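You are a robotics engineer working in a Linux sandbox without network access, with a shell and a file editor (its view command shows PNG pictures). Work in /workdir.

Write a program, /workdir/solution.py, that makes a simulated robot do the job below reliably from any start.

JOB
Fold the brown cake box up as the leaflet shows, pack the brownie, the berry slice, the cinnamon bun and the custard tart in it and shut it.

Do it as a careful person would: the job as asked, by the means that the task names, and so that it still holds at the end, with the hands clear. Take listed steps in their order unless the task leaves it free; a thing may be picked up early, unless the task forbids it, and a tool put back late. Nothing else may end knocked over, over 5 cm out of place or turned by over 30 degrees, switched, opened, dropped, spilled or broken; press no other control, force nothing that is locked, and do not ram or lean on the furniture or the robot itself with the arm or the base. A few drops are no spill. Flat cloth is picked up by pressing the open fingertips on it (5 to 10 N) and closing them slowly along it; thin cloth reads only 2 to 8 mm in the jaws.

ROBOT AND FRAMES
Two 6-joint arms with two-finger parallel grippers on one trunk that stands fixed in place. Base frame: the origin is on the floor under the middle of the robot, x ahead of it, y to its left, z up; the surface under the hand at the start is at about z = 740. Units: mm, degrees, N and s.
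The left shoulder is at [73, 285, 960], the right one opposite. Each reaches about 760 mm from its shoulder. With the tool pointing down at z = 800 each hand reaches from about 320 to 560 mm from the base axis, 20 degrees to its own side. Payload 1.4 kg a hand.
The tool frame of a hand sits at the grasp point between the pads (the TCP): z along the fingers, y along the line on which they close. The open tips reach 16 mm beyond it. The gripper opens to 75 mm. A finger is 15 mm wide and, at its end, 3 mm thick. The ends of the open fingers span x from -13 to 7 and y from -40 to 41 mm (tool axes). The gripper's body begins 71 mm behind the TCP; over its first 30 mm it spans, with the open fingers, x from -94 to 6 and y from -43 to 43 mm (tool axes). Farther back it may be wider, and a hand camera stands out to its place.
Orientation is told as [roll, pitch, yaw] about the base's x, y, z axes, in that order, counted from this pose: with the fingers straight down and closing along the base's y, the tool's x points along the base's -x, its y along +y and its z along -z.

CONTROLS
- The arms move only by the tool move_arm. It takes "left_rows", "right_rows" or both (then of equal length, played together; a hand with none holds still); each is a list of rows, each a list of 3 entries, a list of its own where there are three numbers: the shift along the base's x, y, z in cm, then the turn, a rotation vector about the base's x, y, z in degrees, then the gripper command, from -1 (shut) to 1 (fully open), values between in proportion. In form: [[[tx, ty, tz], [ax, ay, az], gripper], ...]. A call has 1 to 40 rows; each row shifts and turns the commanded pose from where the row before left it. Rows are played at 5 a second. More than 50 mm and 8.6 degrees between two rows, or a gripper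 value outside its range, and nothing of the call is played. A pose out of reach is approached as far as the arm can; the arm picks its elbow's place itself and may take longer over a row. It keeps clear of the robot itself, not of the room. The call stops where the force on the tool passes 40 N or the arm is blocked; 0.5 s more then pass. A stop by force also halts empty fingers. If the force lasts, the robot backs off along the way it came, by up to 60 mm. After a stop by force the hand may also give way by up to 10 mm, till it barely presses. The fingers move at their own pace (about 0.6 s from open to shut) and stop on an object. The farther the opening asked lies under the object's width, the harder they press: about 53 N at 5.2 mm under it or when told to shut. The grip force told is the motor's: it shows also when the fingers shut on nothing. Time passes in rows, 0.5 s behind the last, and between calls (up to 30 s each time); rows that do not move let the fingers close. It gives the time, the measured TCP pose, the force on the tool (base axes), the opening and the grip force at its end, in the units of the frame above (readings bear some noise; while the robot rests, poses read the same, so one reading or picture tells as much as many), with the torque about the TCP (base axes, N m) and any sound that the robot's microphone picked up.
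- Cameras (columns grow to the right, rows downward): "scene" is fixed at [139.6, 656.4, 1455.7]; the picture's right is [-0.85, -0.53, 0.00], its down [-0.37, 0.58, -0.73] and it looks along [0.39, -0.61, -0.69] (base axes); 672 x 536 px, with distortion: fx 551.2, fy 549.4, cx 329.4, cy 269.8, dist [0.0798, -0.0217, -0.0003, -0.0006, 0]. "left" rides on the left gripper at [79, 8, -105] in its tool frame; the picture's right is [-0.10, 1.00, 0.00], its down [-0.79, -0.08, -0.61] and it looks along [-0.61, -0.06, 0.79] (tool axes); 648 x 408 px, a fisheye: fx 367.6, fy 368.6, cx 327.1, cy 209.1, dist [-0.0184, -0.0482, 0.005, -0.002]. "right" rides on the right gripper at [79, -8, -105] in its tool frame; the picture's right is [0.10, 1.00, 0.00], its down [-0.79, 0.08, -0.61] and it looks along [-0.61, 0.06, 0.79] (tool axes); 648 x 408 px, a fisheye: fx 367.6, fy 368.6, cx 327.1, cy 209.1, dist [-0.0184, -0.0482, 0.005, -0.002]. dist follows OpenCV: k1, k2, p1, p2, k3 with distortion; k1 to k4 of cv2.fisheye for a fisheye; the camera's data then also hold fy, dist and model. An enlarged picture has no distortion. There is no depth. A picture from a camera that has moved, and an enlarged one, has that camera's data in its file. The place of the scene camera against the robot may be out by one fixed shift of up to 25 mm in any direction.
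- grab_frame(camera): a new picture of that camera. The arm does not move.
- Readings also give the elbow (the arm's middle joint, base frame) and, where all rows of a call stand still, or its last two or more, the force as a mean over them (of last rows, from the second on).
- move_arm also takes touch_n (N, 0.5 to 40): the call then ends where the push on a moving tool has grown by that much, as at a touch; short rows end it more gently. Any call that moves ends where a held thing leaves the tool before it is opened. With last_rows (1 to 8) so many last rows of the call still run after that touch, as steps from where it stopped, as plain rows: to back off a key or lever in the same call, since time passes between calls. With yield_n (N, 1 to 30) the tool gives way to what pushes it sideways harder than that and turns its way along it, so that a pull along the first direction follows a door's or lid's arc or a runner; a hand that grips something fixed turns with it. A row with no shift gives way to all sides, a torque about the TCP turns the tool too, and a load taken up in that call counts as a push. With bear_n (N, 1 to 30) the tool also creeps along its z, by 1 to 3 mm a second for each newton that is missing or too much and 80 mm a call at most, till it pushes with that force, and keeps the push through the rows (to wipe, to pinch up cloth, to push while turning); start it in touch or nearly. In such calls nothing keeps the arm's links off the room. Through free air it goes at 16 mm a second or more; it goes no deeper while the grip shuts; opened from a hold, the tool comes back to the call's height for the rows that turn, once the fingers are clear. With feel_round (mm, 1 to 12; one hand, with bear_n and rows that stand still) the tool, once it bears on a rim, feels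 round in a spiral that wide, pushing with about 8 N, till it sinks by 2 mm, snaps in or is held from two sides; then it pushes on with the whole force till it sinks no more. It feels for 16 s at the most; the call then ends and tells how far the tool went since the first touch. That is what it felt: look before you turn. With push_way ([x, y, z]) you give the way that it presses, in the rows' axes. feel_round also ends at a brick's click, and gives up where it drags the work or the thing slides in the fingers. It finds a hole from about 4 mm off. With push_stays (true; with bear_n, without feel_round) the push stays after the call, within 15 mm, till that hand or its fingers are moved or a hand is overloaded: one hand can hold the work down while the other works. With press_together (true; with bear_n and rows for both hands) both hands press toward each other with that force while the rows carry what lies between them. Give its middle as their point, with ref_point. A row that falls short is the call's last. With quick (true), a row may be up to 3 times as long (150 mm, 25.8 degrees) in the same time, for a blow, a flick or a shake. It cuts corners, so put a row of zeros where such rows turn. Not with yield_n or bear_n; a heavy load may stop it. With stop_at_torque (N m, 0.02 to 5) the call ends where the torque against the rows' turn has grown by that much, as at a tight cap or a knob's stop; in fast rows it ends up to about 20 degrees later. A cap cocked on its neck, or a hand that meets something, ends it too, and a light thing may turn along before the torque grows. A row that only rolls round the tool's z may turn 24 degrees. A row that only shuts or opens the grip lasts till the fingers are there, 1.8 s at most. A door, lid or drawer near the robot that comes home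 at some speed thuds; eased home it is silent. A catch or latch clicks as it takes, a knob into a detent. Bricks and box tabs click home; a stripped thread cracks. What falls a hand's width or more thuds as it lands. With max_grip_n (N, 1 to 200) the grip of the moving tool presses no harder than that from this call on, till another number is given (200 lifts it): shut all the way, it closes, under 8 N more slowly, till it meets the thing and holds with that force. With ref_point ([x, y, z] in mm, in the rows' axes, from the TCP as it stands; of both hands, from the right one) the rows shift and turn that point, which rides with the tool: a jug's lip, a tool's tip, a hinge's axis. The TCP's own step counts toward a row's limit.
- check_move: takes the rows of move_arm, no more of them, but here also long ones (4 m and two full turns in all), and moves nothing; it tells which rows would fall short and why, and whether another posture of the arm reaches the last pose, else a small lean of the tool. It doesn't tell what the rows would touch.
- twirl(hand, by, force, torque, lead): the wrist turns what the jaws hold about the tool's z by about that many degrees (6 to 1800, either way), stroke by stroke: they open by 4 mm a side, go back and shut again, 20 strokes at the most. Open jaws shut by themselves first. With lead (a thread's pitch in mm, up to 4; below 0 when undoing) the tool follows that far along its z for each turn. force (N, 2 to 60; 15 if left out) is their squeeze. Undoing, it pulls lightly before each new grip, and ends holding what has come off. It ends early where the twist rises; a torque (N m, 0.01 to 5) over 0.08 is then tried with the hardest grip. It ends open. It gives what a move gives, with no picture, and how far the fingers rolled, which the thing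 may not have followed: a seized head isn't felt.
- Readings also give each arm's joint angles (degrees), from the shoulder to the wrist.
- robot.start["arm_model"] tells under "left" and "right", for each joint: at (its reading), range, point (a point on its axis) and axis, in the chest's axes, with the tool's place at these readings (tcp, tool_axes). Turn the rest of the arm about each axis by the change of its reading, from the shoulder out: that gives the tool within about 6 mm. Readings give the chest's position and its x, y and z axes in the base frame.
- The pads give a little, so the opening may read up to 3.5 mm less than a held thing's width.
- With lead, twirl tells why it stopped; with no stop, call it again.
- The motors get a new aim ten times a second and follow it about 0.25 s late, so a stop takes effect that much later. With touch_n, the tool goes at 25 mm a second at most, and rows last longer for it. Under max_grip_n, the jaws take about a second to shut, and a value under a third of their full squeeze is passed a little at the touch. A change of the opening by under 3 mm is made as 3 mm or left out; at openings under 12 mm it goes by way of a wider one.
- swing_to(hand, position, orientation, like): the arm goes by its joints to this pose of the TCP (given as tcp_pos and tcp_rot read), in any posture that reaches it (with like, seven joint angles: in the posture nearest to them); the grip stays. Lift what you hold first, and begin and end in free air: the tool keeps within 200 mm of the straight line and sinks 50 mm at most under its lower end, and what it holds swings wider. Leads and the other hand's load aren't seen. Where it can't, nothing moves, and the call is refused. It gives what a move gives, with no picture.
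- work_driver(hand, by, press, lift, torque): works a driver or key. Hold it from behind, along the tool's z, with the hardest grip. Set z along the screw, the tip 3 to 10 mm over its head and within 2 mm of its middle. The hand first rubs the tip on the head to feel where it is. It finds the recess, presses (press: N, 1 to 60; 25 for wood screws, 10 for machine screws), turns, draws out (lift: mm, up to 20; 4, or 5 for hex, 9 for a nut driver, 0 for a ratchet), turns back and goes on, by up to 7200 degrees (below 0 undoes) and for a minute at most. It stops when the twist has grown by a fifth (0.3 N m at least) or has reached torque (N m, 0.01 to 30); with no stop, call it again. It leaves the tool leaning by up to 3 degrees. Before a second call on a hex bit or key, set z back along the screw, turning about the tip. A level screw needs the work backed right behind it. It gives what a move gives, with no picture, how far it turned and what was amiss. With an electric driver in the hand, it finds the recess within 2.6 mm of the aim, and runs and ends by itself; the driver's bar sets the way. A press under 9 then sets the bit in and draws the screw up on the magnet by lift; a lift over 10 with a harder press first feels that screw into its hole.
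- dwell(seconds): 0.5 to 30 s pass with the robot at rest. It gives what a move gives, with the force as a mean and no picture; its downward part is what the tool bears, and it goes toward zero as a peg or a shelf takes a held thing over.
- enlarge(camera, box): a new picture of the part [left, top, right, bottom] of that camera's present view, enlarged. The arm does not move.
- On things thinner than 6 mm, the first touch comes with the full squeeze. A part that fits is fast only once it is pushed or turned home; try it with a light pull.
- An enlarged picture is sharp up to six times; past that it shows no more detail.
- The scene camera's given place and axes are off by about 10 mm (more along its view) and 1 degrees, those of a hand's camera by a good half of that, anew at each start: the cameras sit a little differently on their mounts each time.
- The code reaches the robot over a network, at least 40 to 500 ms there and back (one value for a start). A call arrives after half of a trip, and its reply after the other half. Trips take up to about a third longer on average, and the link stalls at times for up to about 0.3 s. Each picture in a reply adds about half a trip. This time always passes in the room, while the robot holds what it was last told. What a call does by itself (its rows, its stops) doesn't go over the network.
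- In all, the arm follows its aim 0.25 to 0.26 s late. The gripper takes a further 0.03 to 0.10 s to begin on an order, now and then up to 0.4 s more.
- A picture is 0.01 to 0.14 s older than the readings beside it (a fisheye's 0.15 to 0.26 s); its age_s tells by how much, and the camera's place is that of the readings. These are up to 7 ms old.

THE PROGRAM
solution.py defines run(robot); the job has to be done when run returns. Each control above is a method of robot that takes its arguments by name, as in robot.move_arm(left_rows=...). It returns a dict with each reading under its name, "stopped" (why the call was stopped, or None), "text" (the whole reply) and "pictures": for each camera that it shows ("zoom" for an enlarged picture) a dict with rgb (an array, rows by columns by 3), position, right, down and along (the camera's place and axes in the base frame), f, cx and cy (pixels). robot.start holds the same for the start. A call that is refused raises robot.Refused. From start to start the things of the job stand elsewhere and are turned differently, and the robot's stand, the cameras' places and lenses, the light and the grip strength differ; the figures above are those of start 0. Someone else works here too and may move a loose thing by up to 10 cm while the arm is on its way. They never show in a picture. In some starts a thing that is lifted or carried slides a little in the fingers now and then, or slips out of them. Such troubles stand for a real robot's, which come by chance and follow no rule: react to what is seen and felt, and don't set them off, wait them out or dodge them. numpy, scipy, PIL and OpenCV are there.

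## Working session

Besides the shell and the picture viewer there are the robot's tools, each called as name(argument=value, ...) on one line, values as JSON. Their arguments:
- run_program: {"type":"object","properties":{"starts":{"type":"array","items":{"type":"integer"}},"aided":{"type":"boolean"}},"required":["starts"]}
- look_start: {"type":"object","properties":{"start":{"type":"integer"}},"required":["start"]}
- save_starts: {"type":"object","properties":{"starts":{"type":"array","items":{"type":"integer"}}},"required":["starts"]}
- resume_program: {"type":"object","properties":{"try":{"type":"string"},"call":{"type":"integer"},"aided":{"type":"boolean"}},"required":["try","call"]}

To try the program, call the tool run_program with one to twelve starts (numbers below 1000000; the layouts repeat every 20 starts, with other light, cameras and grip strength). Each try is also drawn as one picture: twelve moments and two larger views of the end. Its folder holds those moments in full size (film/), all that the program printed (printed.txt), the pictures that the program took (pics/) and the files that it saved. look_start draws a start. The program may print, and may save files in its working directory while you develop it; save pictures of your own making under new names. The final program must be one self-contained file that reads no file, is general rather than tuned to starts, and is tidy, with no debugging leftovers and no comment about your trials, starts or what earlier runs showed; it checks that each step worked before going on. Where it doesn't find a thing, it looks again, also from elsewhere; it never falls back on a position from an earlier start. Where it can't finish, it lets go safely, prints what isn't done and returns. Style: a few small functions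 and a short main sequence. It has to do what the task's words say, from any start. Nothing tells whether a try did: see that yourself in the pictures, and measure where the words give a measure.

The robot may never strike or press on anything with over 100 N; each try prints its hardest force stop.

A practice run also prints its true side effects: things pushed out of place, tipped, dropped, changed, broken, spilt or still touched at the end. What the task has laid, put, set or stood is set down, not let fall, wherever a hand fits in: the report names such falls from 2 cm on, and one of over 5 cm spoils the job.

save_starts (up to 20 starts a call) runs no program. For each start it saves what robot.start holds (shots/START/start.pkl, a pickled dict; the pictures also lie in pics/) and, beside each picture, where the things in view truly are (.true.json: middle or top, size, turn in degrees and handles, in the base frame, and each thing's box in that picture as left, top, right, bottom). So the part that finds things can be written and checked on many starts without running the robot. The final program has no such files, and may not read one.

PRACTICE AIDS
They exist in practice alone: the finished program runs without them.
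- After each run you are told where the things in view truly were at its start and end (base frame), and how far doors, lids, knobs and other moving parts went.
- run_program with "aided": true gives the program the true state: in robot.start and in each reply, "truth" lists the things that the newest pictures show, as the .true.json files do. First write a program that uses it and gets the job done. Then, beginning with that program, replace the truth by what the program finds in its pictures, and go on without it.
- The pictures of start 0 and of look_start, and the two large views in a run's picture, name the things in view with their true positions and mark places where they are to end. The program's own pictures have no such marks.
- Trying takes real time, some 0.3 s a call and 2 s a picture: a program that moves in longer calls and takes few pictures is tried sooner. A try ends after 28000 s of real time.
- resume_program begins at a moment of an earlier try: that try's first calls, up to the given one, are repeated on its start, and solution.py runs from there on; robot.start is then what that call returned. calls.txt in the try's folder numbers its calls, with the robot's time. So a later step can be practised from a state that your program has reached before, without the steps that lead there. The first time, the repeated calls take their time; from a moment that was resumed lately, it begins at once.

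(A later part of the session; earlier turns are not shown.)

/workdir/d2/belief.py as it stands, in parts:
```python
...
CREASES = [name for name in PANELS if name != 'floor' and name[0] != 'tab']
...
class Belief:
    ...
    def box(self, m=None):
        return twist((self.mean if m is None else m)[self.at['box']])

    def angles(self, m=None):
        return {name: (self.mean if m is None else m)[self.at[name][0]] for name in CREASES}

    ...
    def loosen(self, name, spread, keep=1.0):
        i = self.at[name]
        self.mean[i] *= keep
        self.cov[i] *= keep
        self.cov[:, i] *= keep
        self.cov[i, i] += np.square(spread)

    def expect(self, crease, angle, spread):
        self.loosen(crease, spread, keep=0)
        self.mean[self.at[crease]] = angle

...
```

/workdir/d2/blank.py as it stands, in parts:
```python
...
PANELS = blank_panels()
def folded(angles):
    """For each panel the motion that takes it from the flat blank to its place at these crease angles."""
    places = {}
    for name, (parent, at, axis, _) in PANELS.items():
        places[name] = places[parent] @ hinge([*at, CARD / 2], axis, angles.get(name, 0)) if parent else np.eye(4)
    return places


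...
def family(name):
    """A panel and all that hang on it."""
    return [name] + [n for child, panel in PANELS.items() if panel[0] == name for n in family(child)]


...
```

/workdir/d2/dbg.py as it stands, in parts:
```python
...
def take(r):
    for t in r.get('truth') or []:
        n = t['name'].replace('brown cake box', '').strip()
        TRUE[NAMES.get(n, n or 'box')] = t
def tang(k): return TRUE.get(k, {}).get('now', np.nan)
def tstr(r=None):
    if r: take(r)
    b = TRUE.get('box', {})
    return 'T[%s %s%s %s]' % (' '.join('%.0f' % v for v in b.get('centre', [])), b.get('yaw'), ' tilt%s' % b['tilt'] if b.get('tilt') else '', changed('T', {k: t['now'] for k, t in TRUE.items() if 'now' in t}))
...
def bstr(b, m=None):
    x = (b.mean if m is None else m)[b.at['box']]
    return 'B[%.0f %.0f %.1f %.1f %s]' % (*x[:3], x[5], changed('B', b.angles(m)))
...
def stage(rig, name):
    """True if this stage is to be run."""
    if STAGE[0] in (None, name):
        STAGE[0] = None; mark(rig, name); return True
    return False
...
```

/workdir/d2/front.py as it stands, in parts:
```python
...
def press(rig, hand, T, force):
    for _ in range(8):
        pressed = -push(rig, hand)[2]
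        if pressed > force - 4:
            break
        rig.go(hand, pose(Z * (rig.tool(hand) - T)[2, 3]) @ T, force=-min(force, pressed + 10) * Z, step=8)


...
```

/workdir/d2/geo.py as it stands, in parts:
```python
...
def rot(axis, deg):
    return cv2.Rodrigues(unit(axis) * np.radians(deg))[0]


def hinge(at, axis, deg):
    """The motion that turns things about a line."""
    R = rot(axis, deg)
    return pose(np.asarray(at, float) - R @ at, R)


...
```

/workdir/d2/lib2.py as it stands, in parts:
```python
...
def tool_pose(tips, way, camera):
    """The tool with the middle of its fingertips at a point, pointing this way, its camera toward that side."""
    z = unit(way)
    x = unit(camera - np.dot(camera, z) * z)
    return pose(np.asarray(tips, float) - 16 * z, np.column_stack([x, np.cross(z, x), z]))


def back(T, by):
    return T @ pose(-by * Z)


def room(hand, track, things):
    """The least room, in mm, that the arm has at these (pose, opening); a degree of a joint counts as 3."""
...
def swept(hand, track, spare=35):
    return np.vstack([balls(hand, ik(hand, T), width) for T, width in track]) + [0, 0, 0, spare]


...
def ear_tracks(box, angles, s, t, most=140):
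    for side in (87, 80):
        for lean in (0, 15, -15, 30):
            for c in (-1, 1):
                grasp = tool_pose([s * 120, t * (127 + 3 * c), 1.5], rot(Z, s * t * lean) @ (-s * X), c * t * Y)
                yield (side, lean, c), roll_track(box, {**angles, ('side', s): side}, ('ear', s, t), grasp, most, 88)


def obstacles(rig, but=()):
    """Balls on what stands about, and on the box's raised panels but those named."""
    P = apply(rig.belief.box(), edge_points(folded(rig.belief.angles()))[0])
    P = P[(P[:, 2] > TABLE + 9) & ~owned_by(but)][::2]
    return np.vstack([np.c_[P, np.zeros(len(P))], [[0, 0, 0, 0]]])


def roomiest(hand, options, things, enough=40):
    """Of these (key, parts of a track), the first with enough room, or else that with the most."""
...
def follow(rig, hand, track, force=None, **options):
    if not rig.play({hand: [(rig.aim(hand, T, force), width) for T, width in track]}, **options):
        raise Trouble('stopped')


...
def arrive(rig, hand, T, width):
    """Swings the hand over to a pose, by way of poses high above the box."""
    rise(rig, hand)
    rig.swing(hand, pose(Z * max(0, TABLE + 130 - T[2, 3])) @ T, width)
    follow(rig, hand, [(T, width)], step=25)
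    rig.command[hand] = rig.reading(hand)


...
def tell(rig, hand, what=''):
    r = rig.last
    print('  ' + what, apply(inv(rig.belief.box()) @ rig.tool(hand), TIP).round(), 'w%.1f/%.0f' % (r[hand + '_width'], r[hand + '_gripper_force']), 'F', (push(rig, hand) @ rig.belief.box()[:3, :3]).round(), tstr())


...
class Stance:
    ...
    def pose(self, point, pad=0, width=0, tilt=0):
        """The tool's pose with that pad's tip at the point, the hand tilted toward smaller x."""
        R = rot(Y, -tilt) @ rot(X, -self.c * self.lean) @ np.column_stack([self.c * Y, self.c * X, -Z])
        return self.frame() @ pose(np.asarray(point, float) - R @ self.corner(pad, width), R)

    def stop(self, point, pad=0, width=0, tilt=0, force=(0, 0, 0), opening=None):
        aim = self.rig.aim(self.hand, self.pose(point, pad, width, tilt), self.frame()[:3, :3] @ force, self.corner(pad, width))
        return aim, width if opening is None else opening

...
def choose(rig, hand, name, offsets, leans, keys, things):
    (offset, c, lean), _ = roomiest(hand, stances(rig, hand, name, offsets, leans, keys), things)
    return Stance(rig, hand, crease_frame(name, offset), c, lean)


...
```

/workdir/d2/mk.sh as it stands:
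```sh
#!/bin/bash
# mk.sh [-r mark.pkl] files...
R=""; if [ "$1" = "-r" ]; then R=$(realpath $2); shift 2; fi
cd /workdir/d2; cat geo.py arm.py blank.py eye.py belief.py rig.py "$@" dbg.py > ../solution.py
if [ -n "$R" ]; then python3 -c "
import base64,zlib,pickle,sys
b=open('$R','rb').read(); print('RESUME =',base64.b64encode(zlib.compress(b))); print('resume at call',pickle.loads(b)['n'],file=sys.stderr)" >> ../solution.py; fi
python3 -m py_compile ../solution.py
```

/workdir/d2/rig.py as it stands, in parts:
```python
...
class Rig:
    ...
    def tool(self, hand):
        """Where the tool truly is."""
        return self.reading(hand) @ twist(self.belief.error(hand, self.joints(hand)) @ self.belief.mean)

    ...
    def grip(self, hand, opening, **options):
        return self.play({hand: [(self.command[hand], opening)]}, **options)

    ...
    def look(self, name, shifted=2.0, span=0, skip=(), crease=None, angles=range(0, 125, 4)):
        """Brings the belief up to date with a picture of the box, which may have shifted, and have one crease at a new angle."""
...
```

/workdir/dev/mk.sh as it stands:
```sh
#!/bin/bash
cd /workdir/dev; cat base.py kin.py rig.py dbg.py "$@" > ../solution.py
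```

View /workdir/runs/055_start30/film.png

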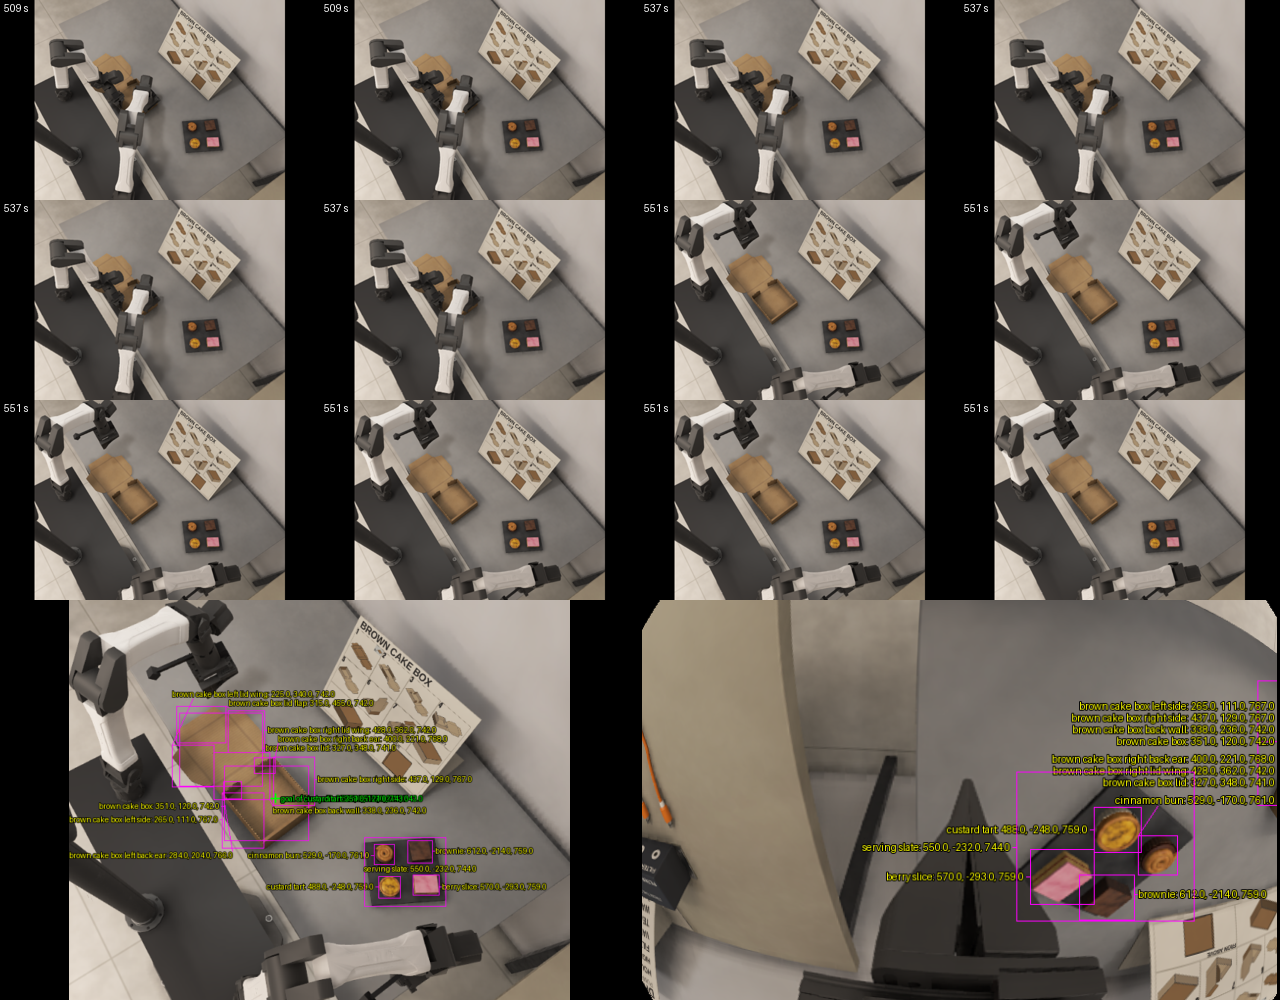

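```bash
cd /workdir/d2; cat > e13.py <<'E'


def ear_test(rig, s, t, most, dwells):
    name = ('ear', s, t)
    things = obstacles(rig, family(('side', s)))
    key, parts = roomiest('left', ear_tracks(rig.belief.box(), rig.belief.angles(), s, t, most), things, 50)
    arrive(rig, 'left', *parts[0][0])
    rig.look('left', shifted=5)
    come, turn, go = dict(ear_tracks(rig.belief.box(), rig.belief.angles(), s, t, most))[key]
    follow(rig, 'left', [(T, 40) for T, w in come], step=20)
    for secs in dwells:
        rig.grip('left', 0, max_grip_n=25, wait=8)
        follow(rig, 'left', turn[:14], -10 * Z, step=12, turn=6)
        a = tang(name)
        for _ in range(secs // 30):
            take(rig.robot.dwell(seconds=30))
        if secs % 30: take(rig.robot.dwell(seconds=secs % 30))
        b = tang(name)
        follow(rig, 'left', turn[14:], step=12, turn=8)
        rig.grip('left', 40, max_grip_n=200, wait=4)
        print('held', secs, a, b, 'rest', tang(name), rig.last['clock'])
    take(rig.robot.dwell(seconds=30)); print('later', tang(name))


def trial(rig):
    global VERBOSE
    VERBOSE = False
    if stage(rig, 'h'):
        ear_test(rig, 1, 1, 150, (0, 0, 5, 30, 90))
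E
cd ..; d2/mk.sh -r runs/055_start30/mark_h.pkl lib2.py lib3.py front.py e13.py
```

```text
resume at call 330
```

resume_program(try="runs/055_start30", call=330, aided=true)

```text
start 30: the program ran to its end; ended at 791 s after 30 calls; force stops 0; side effects: none; picture: runs/056_start30/film.png
truly, at the start (base frame, mm): brown cake box middle [368.0, 164.0, 741.0], turned 2.0 degrees; brownie middle [612.0, -214.0, 759.0], turned -116.0 degrees; brown cake box inside top [368.0, 166.0, 743.0], turned 2.0 degrees; berry slice middle [570.0, -293.0, 759.0], turned -122.0 degrees; cinnamon bun middle [529.0, -170.0, 761.0], turned -99.0 degrees; custard tart middle [488.0, -248.0, 759.0], turned -119.0 degrees; brown cake box front wall middle [372.0, 47.0, 741.0], turned to -0.0 degrees (shut 90.0, open 0.0); brown cake box left front ear middle [260.0, 43.0, 741.0], turned to -0.0 degrees (shut 90.0, open 0.0); brown cake box wall top middle [373.0, 18.0, 741.0], turned to -0.0 degrees (shut 90.0, open 0.0); brown cake box left side middle [256.0, 160.0, 741.0], turned to 0.0 degrees (shut 90.0, open 0.0); brown cake box inner wall middle [374.0, -10.0, 741.0], turned to -0.0 degrees (shut 90.0, open 0.0); brown cake box right front ear middle [484.0, 51.0, 741.0], turned to -0.0 degrees (shut 90.0, open 0.0); brown cake box right side middle [480.0, 168.0, 741.0], turned to 0.0 degrees (shut 90.0, open 0.0); brown cake box back wall middle [364.0, 282.0, 741.0], turned to -0.0 degrees (shut 90.0, open 0.0); brown cake box left back ear middle [252.0, 277.0, 741.0], turned to 0.0 degrees (shut 90.0, open 0.0); brown cake box right back ear middle [476.0, 285.0, 741.0], turned to 0.0 degrees (shut 90.0, open 0.0)
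truly, at the end (base frame, mm): brown cake box middle [368.0, 110.0, 742.0], turned 14.0 degrees; brownie middle [612.0, -214.0, 759.0], turned -116.0 degrees; brown cake box inside top [368.0, 111.0, 743.0], turned 14.0 degrees; berry slice middle [570.0, -293.0, 759.0], turned -122.0 degrees; cinnamon bun middle [529.0, -170.0, 761.0], turned -99.0 degrees; custard tart middle [488.0, -248.0, 759.0], turned -119.0 degrees; brown cake box right back ear middle [402.0, 213.0, 766.0], turned to 81.0 degrees (shut 90.0, open 0.0); brown cake box back wall middle [340.0, 223.0, 742.0], turned to -0.0 degrees (shut 90.0, open 0.0); brown cake box left back ear middle [290.0, 184.0, 766.0], turned to 84.1 degrees (shut 90.0, open 0.0); brown cake box right side middle [451.0, 130.0, 767.0], turned to 91.3 degrees (shut 90.0, open 0.0); brown cake box lid middle [312.0, 332.0, 741.0], turned to 0.0 degrees (shut 90.0, open 0.0); brown cake box right lid wing middle [410.0, 360.0, 742.0], turned to 0.3 degrees (shut 90.0, open 0.0); brown cake box left side middle [285.0, 89.0, 767.0], turned to 91.3 degrees (shut 90.0, open 0.0); brown cake box right front ear middle [444.0, 38.0, 766.0], turned to 89.6 degrees (shut 90.0, open 0.0); brown cake box inner wall middle [389.0, 27.0, 768.0], turned to 96.0 degrees (shut 90.0, open 0.0); brown cake box wall top middle [390.0, 24.0, 793.0], turned to 83.1 degrees (shut 90.0, open 0.0)
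truly, parts that move: brown cake box front wall turns from 90 (shut) to 0 (open) degrees: -0 at the start, -0 to 89.6 on the way, 89.5 at the end; brown cake box left front ear turns from 90 (shut) to 0 (open) degrees: -0 at the start, -0 to 89.6 on the way, 89.6 at the end; brown cake box wall top turns from 90 (shut) to 0 (open) degrees: -0 at the start, -0 to 83.1 on the way, 83.1 at the end; brown cake box left side turns from 90 (shut) to 0 (open) degrees: 0 at the start, 0 to 91.4 on the way, 91.3 at the end; brown cake box inner wall turns from 90 (shut) to 0 (open) degrees: -0 at the start, -0 to 101.5 on the way, 96 at the end; brown cake box right front ear turns from 90 (shut) to 0 (open) degrees: -0 at the start, -0 to 89.6 on the way, 89.6 at the end; brown cake box right side turns from 90 (shut) to 0 (open) degrees: 0 at the start, 0 to 91.5 on the way, 91.3 at the end; brown cake box back wall turns from 90 (shut) to 0 (open) degrees: -0 at the start, -0.2 to 1.3 on the way, -0 at the end
== mark h call 330 551s T[351 120 742 6.0 ear++=75 ear-+=84 side+=89 side-=91 rim=83 inner=96 front=90 ear--=90 ear+-=90]
  plan left room 69 (87, 0, 1)
held 0 147.1 147.1 rest 82.6 570.9
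held 0 144.8 144.8 rest 82.3 586.1
held 5 143.2 143.0 rest 81.9 606.8
held 30 141.7 141.5 rest 81.4 653.5
held 90 141.8 141.4 rest 81.0 760.5
later 81.0
```

```bash
cd /workdir; ls tmp | head -80; ls runs/002_start0/pics runs/003_start2/pics | head -40
```

```text
a.png
all0.png
all1.png
b.png
f1.py
f2.py
fing.pkl
fing.py
fing2.py
fing3.py
fing4.py
fitout.py
flex.pkl
geo.py
kin0.py
l1.py
l2.py
l3.py
leaf0.png
leaf1.png
maps.py
ortho.png
ortho.py
p1.py
p2.py
s1.py
t.py
t1.pkl
t1.py
t2.py
t3.py
t4.py
t5.py
v000_left.jpg
v001_scene.jpg
v002_left.jpg
v003_scene.jpg
v004_left.jpg
v005_scene.jpg
v006_left.jpg
v007_scene.jpg
v008_left.jpg
v009_scene.jpg
v010_left.jpg
v011_scene.jpg
v012_left.jpg
v013_scene.jpg
v014_left.jpg
v015_scene.jpg
v016_left.jpg
v017_scene.jpg
v018_left.jpg
v019_scene.jpg
v020_left.jpg
v021_scene.jpg
v022_left.jpg
v023_scene.jpg
v024_left.jpg
v025_scene.jpg
v026_left.jpg
v027_scene.jpg
v028_left.jpg
v029_scene.jpg
v030_left.jpg
v031_scene.jpg
v032_left.jpg
v033_scene.jpg
v034_left.jpg
v035_scene.jpg
v036_left.jpg
v037_scene.jpg
v038_left.jpg
v039_scene.jpg
runs/002_start0/pics:
000_left.json
000_left.png
000_right.json
000_right.png
000_scene.json
000_scene.png
001_zoom.json
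001_zoom.png
002_zoom.json
002_zoom.png
003_zoom.json
003_zoom.png
004_zoom.json
004_zoom.png
005_zoom.json
005_zoom.png
006_zoom.json
006_zoom.png
007_zoom.json
007_zoom.png
008_zoom.json
008_zoom.png
009_zoom.json
009_zoom.png
010_zoom.json
010_zoom.png

runs/003_start2/pics:
000_left.json
000_left.png
000_right.json
000_right.png
000_scene.json
000_scene.png
002_zoom.json
002_zoom.png
003_zoom.json
003_zoom.png
004_zoom.json
```

View /workdir/tmp/leaf0.png

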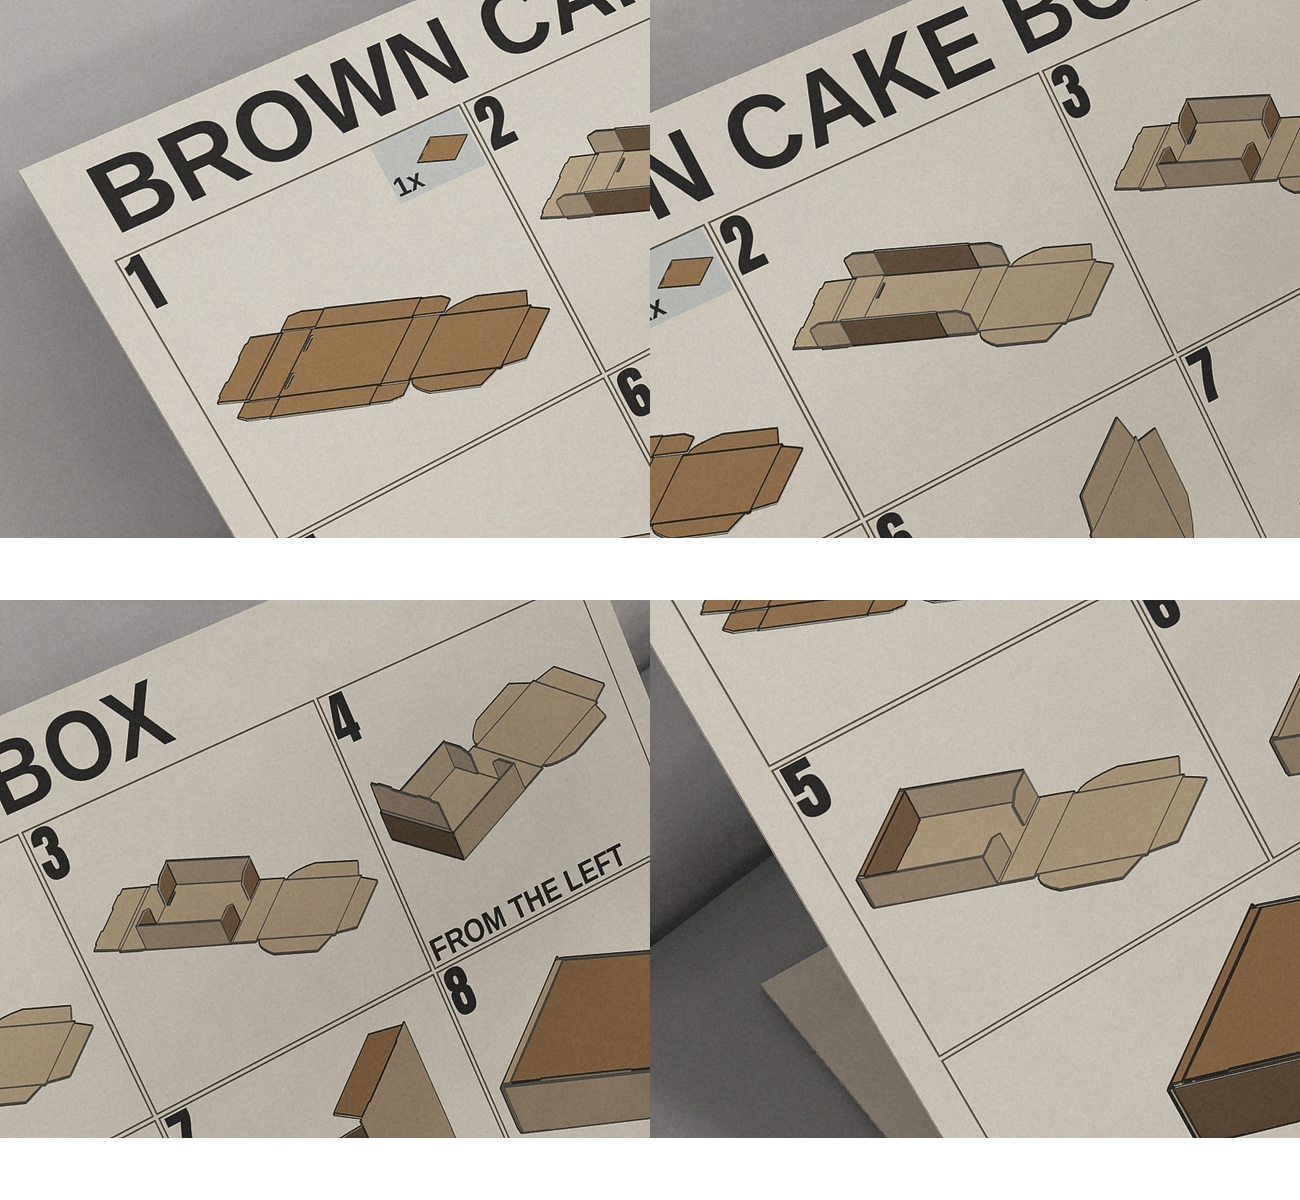

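```bash
cd /workdir/d2
cat > lid.py <<'E'


def tip_tracks(box):
    for lean in (-25, -10, -40):
        for s in (-1, 1):
            for v in (0, 25):
                for c in (-1, 1):
                    grasp = folded({('side', s): 90})['side', s] @ tool_pose([s * 110, v, 1.5], rot(Z, s * lean) @ (-s * X), c * Y)
                    T = box @ grasp
                    yield (lean, s, v, c), ([(back(T, 60), 50), (T, 50)], [(box @ hinge([0, 91.5, 0], -X, a) @ grasp, 0) for a in np.linspace(0, 90, 16)])


def raise_back(rig):
    belief = rig.belief
    key, parts = roomiest('left', tip_tracks(belief.box()), obstacles(rig, PANELS))
    arrive(rig, 'left', *parts[0][0])
    rig.look('left', shifted=10)
    come, arc = dict(tip_tracks(belief.box()))[key]
    follow(rig, 'left', come, step=20)
    rig.grip('left', 0, max_grip_n=200, wait=4); tell(rig, 'left', 'pinch')
    for part in (arc, arc[::-1]):
        follow(rig, 'left', part, -4 * Z, step=15, turn=6); tell(rig, 'left', 'tip')
    rig.grip('left', 40, wait=2)
    follow(rig, 'left', come[::-1], step=20)
    belief.expect('back', 42, 6); belief.expect('lid', -2, 2)
    rig.look('left', shifted=8)
    rig.look('scene', shifted=0)
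    print('back', bstr(belief), tstr())


def hold_front(rig):
    keys = [([-3.5, 0, 90], 0, 45, 0), ([-3.5, 0, 20], 0, 45, 0)]
    h = choose(rig, 'right', 'front', (0, 20, -20), (0, 10, 20), keys, obstacles(rig, PANELS))
    arrive(rig, 'right', h.pose(*keys[0]), 45)
    rig.look('right', shifted=3)
    h.go(h.stop(*keys[1]), step=20)
    rig.grip('right', 0, max_grip_n=200, wait=3)
    press(rig, 'right', h.pose(*keys[1]), 22); tell(rig, 'right', 'hold')


def wing_tracks(box, angles, s):
    name = ('wing', s)
    for raised in (0, 15, 30, 45):
        now = {**angles, 'back': angles['back'] + raised}
        grasp = tool_pose([s * 114, 279, 1.5], -Y, -s * X)
        def at(a, f=1):
            return box @ folded({**angles, 'back': angles['back'] + raised * f, name: a})[name] @ grasp
        yield raised, ([(back(at(angles[name], 0), 75), 50), (at(angles[name], 0), 50)], [(at(a, min(1, i / 6)), 0) for i, a in enumerate(np.linspace(angles[name], 132, 13))],
                       [(at(a, f), 0) for a, f in zip(np.linspace(132, 70, 7), np.linspace(1, 0, 7))], [(at(70, 0), 30), (back(at(70, 0), 75), 30)])


def fork_track(box, angles, s):
    lid = box @ folded(angles)['lid']
    def at(d, z, l=279):
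        return lid @ tool_pose([s * (82.3 + d), l, z], -Y, -s * X)
    return [(at(48, 7, 350), 50), (at(48, 7), 50)], [(at(d, 7), 50) for d in (20, 0, -20, -38)], [(at(-38, 7, 350), 50)]


def fold_wing(rig, s):
    name, belief = ('wing', s), rig.belief
    things = swept('right', [(rig.tool('right'), 9)])
    key, parts = roomiest('left', wing_tracks(belief.box(), belief.angles(), s), things, 30)
    arrive(rig, 'left', *parts[0][0])
    belief.loosen('back', 2); belief.loosen('lid', 1)
    rig.look('left', shifted=3); print(bstr(belief))
    come, turn, unturn, go = dict(wing_tracks(belief.box(), belief.angles(), s))[key]
    follow(rig, 'left', come, step=20)
    rig.grip('left', 0, max_grip_n=200, wait=3); tell(rig, 'left', 'pinch')
    follow(rig, 'left', turn, step=12, turn=6); tell(rig, 'left', 'most')
    follow(rig, 'left', unturn, step=12, turn=8)
    rig.grip('left', go[0][1], wait=2)
    follow(rig, 'left', go, step=20); tell(rig, 'left', 'free')
    belief.expect(name, 68, 6)
    arrive(rig, 'left', *fork_track(belief.box(), belief.angles(), s)[0][0])
    belief.loosen('back', 2); belief.loosen('lid', 1)
    rig.look('left', shifted=3); print(bstr(belief))
    come, sweep, go = fork_track(belief.box(), belief.angles(), s)
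    follow(rig, 'left', come, step=20)
    for k in sweep:
        follow(rig, 'left', [k], step=6); tell(rig, 'left', 'fork')
    rig.grip('left', 13, wait=4); tell(rig, 'left', 'squeeze')
    rig.grip('left', 50, wait=2)
    follow(rig, 'left', go, step=15); tell(rig, 'left', 'free')
    belief.expect(name, 90, 6)
    rig.look('left', shifted=3); print(bstr(belief))
E
cat > e14.py <<'E'


def trial(rig):
    global VERBOSE
    VERBOSE = False
    if stage(rig, 'h'):
        raise_back(rig)
        hold_front(rig)
    if stage(rig, 'i'):
        fold_wing(rig, 1)
        fold_wing(rig, -1)
    if stage(rig, 'j'): pass
E
cat > ../tmp/p3.py <<'E'
import os
os.environ['MODS']='geo arm blank eye belief rig lib2 lib3 front lid'
exec(open('/workdir/d2/off.py').read())
none=np.array([[0,0,0,0.]])
ang={n:0 for n in CREASES}; ang.update({'back':42,'lid':-2})
for pl in ((340,120,6),(340,60,0),(340,180,0),(400,120,0),(400,120,-20),(340,120,-20),(340,120,25),(400,60,0)):
    box=pose([pl[0],pl[1],740],rot(Z,pl[2]))
    best=lambda opts:max(((round(room('left',[k for p in parts for k in p],none)),key) for key,parts in opts),key=lambda b:b[0])
    print(pl,'tip',best(tip_tracks(box)),'wings',[best(wing_tracks(box,ang,s)) for s in(-1,1)],'fork',[best([(0,fork_track(box,ang,s))])[0] for s in(-1,1)])
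E
python3 ../tmp/p3.py
```

```text
(340, 120, 6) tip (18, (-25, 1, 25, 1)) wings [(-102, 0), (-121, 0)] fork [-102, -198]
(340, 60, 0) tip (35, (-25, -1, 25, 1)) wings [(-99, 0), (-118, 0)] fork [-100, -198]
(340, 180, 0) tip (10, (-40, 1, 25, 1)) wings [(-110, 0), (-198, 0)] fork [-110, -198]
(400, 120, 0) tip (15, (-40, -1, 25, 1)) wings [(-104, 0), (-198, 0)] fork [-104, -198]
(400, 120, -20) tip (5, (-25, -1, 25, -1)) wings [(-128, 0), (-198, 0)] fork [-124, -198]
(340, 120, -20) tip (2, (-25, -1, 25, -1)) wings [(-119, 0), (-198, 0)] fork [-117, -198]
(340, 120, 25) tip (23, (-10, 1, 0, 1)) wings [(-101, 0), (12, 30)] fork [-102, 17]
(400, 60, 0) tip (34, (-25, -1, 25, 1)) wings [(-102, 0), (-198, 0)] fork [-101, -198]
```

```bash
cd /workdir; ls; ls d2 tmp | head -100; wc -l d2/*.py
```

```text
__pycache__
d2
dev
pics
runs
shots
solution.py
start0
tmp
d2:
arm.py
belief.py
blank.py
dbg.py
e1.py
e10.py
e11.py
e12.py
e13.py
e14.py
e2.py
e3.py
e4.py
e5.py
e6.py
e7.py
e8.py
e9.py
eye.py
front.py
geo.py
lib.py
lib2.py
lib3.py
lib_old.py
lid.py
mk.sh
off.py
rig.py
side.py

tmp:
a.png
all0.png
all1.png
b.png
f1.py
f2.py
fing.pkl
fing.py
fing2.py
fing3.py
fing4.py
fitout.py
flex.pkl
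geo.py
kin0.py
l1.py
l2.py
l3.py
leaf0.png
leaf1.png
maps.py
ortho.png
ortho.py
p1.py
p2.py
p3.py
s1.py
t.py
t1.pkl
t1.py
t2.py
t3.py
t4.py
t5.py
v000_left.jpg
v001_scene.jpg
v002_left.jpg
v003_scene.jpg
v004_left.jpg
v005_scene.jpg
v006_left.jpg
v007_scene.jpg
v008_left.jpg
v009_scene.jpg
v010_left.jpg
v011_scene.jpg
v012_left.jpg
v013_scene.jpg
v014_left.jpg
v015_scene.jpg
v016_left.jpg
v017_scene.jpg
v018_left.jpg
v019_scene.jpg
v020_left.jpg
v021_scene.jpg
v022_left.jpg
v023_scene.jpg
v024_left.jpg
v025_scene.jpg
v026_left.jpg
v027_scene.jpg
v028_left.jpg
v029_scene.jpg
v030_left.jpg
v031_scene.jpg
v032_left.jpg
   87 d2/arm.py
  105 d2/belief.py
  104 d2/blank.py
   73 d2/dbg.py
   47 d2/e1.py
   13 d2/e10.py
   10 d2/e11.py
   22 d2/e12.py
   29 d2/e13.py
   12 d2/e14.py
   52 d2/e2.py
   14 d2/e3.py
   29 d2/e4.py
   13 d2/e5.py
   37 d2/e6.py
   14 d2/e7.py
   28 d2/e8.py
   67 d2/e9.py
   88 d2/eye.py
   59 d2/front.py
   98 d2/geo.py
  222 d2/lib.py
  313 d2/lib2.py
   55 d2/lib3.py
  121 d2/lib_old.py
   85 d2/lid.py
   25 d2/off.py
  135 d2/rig.py
   24 d2/side.py
 1981 total
```

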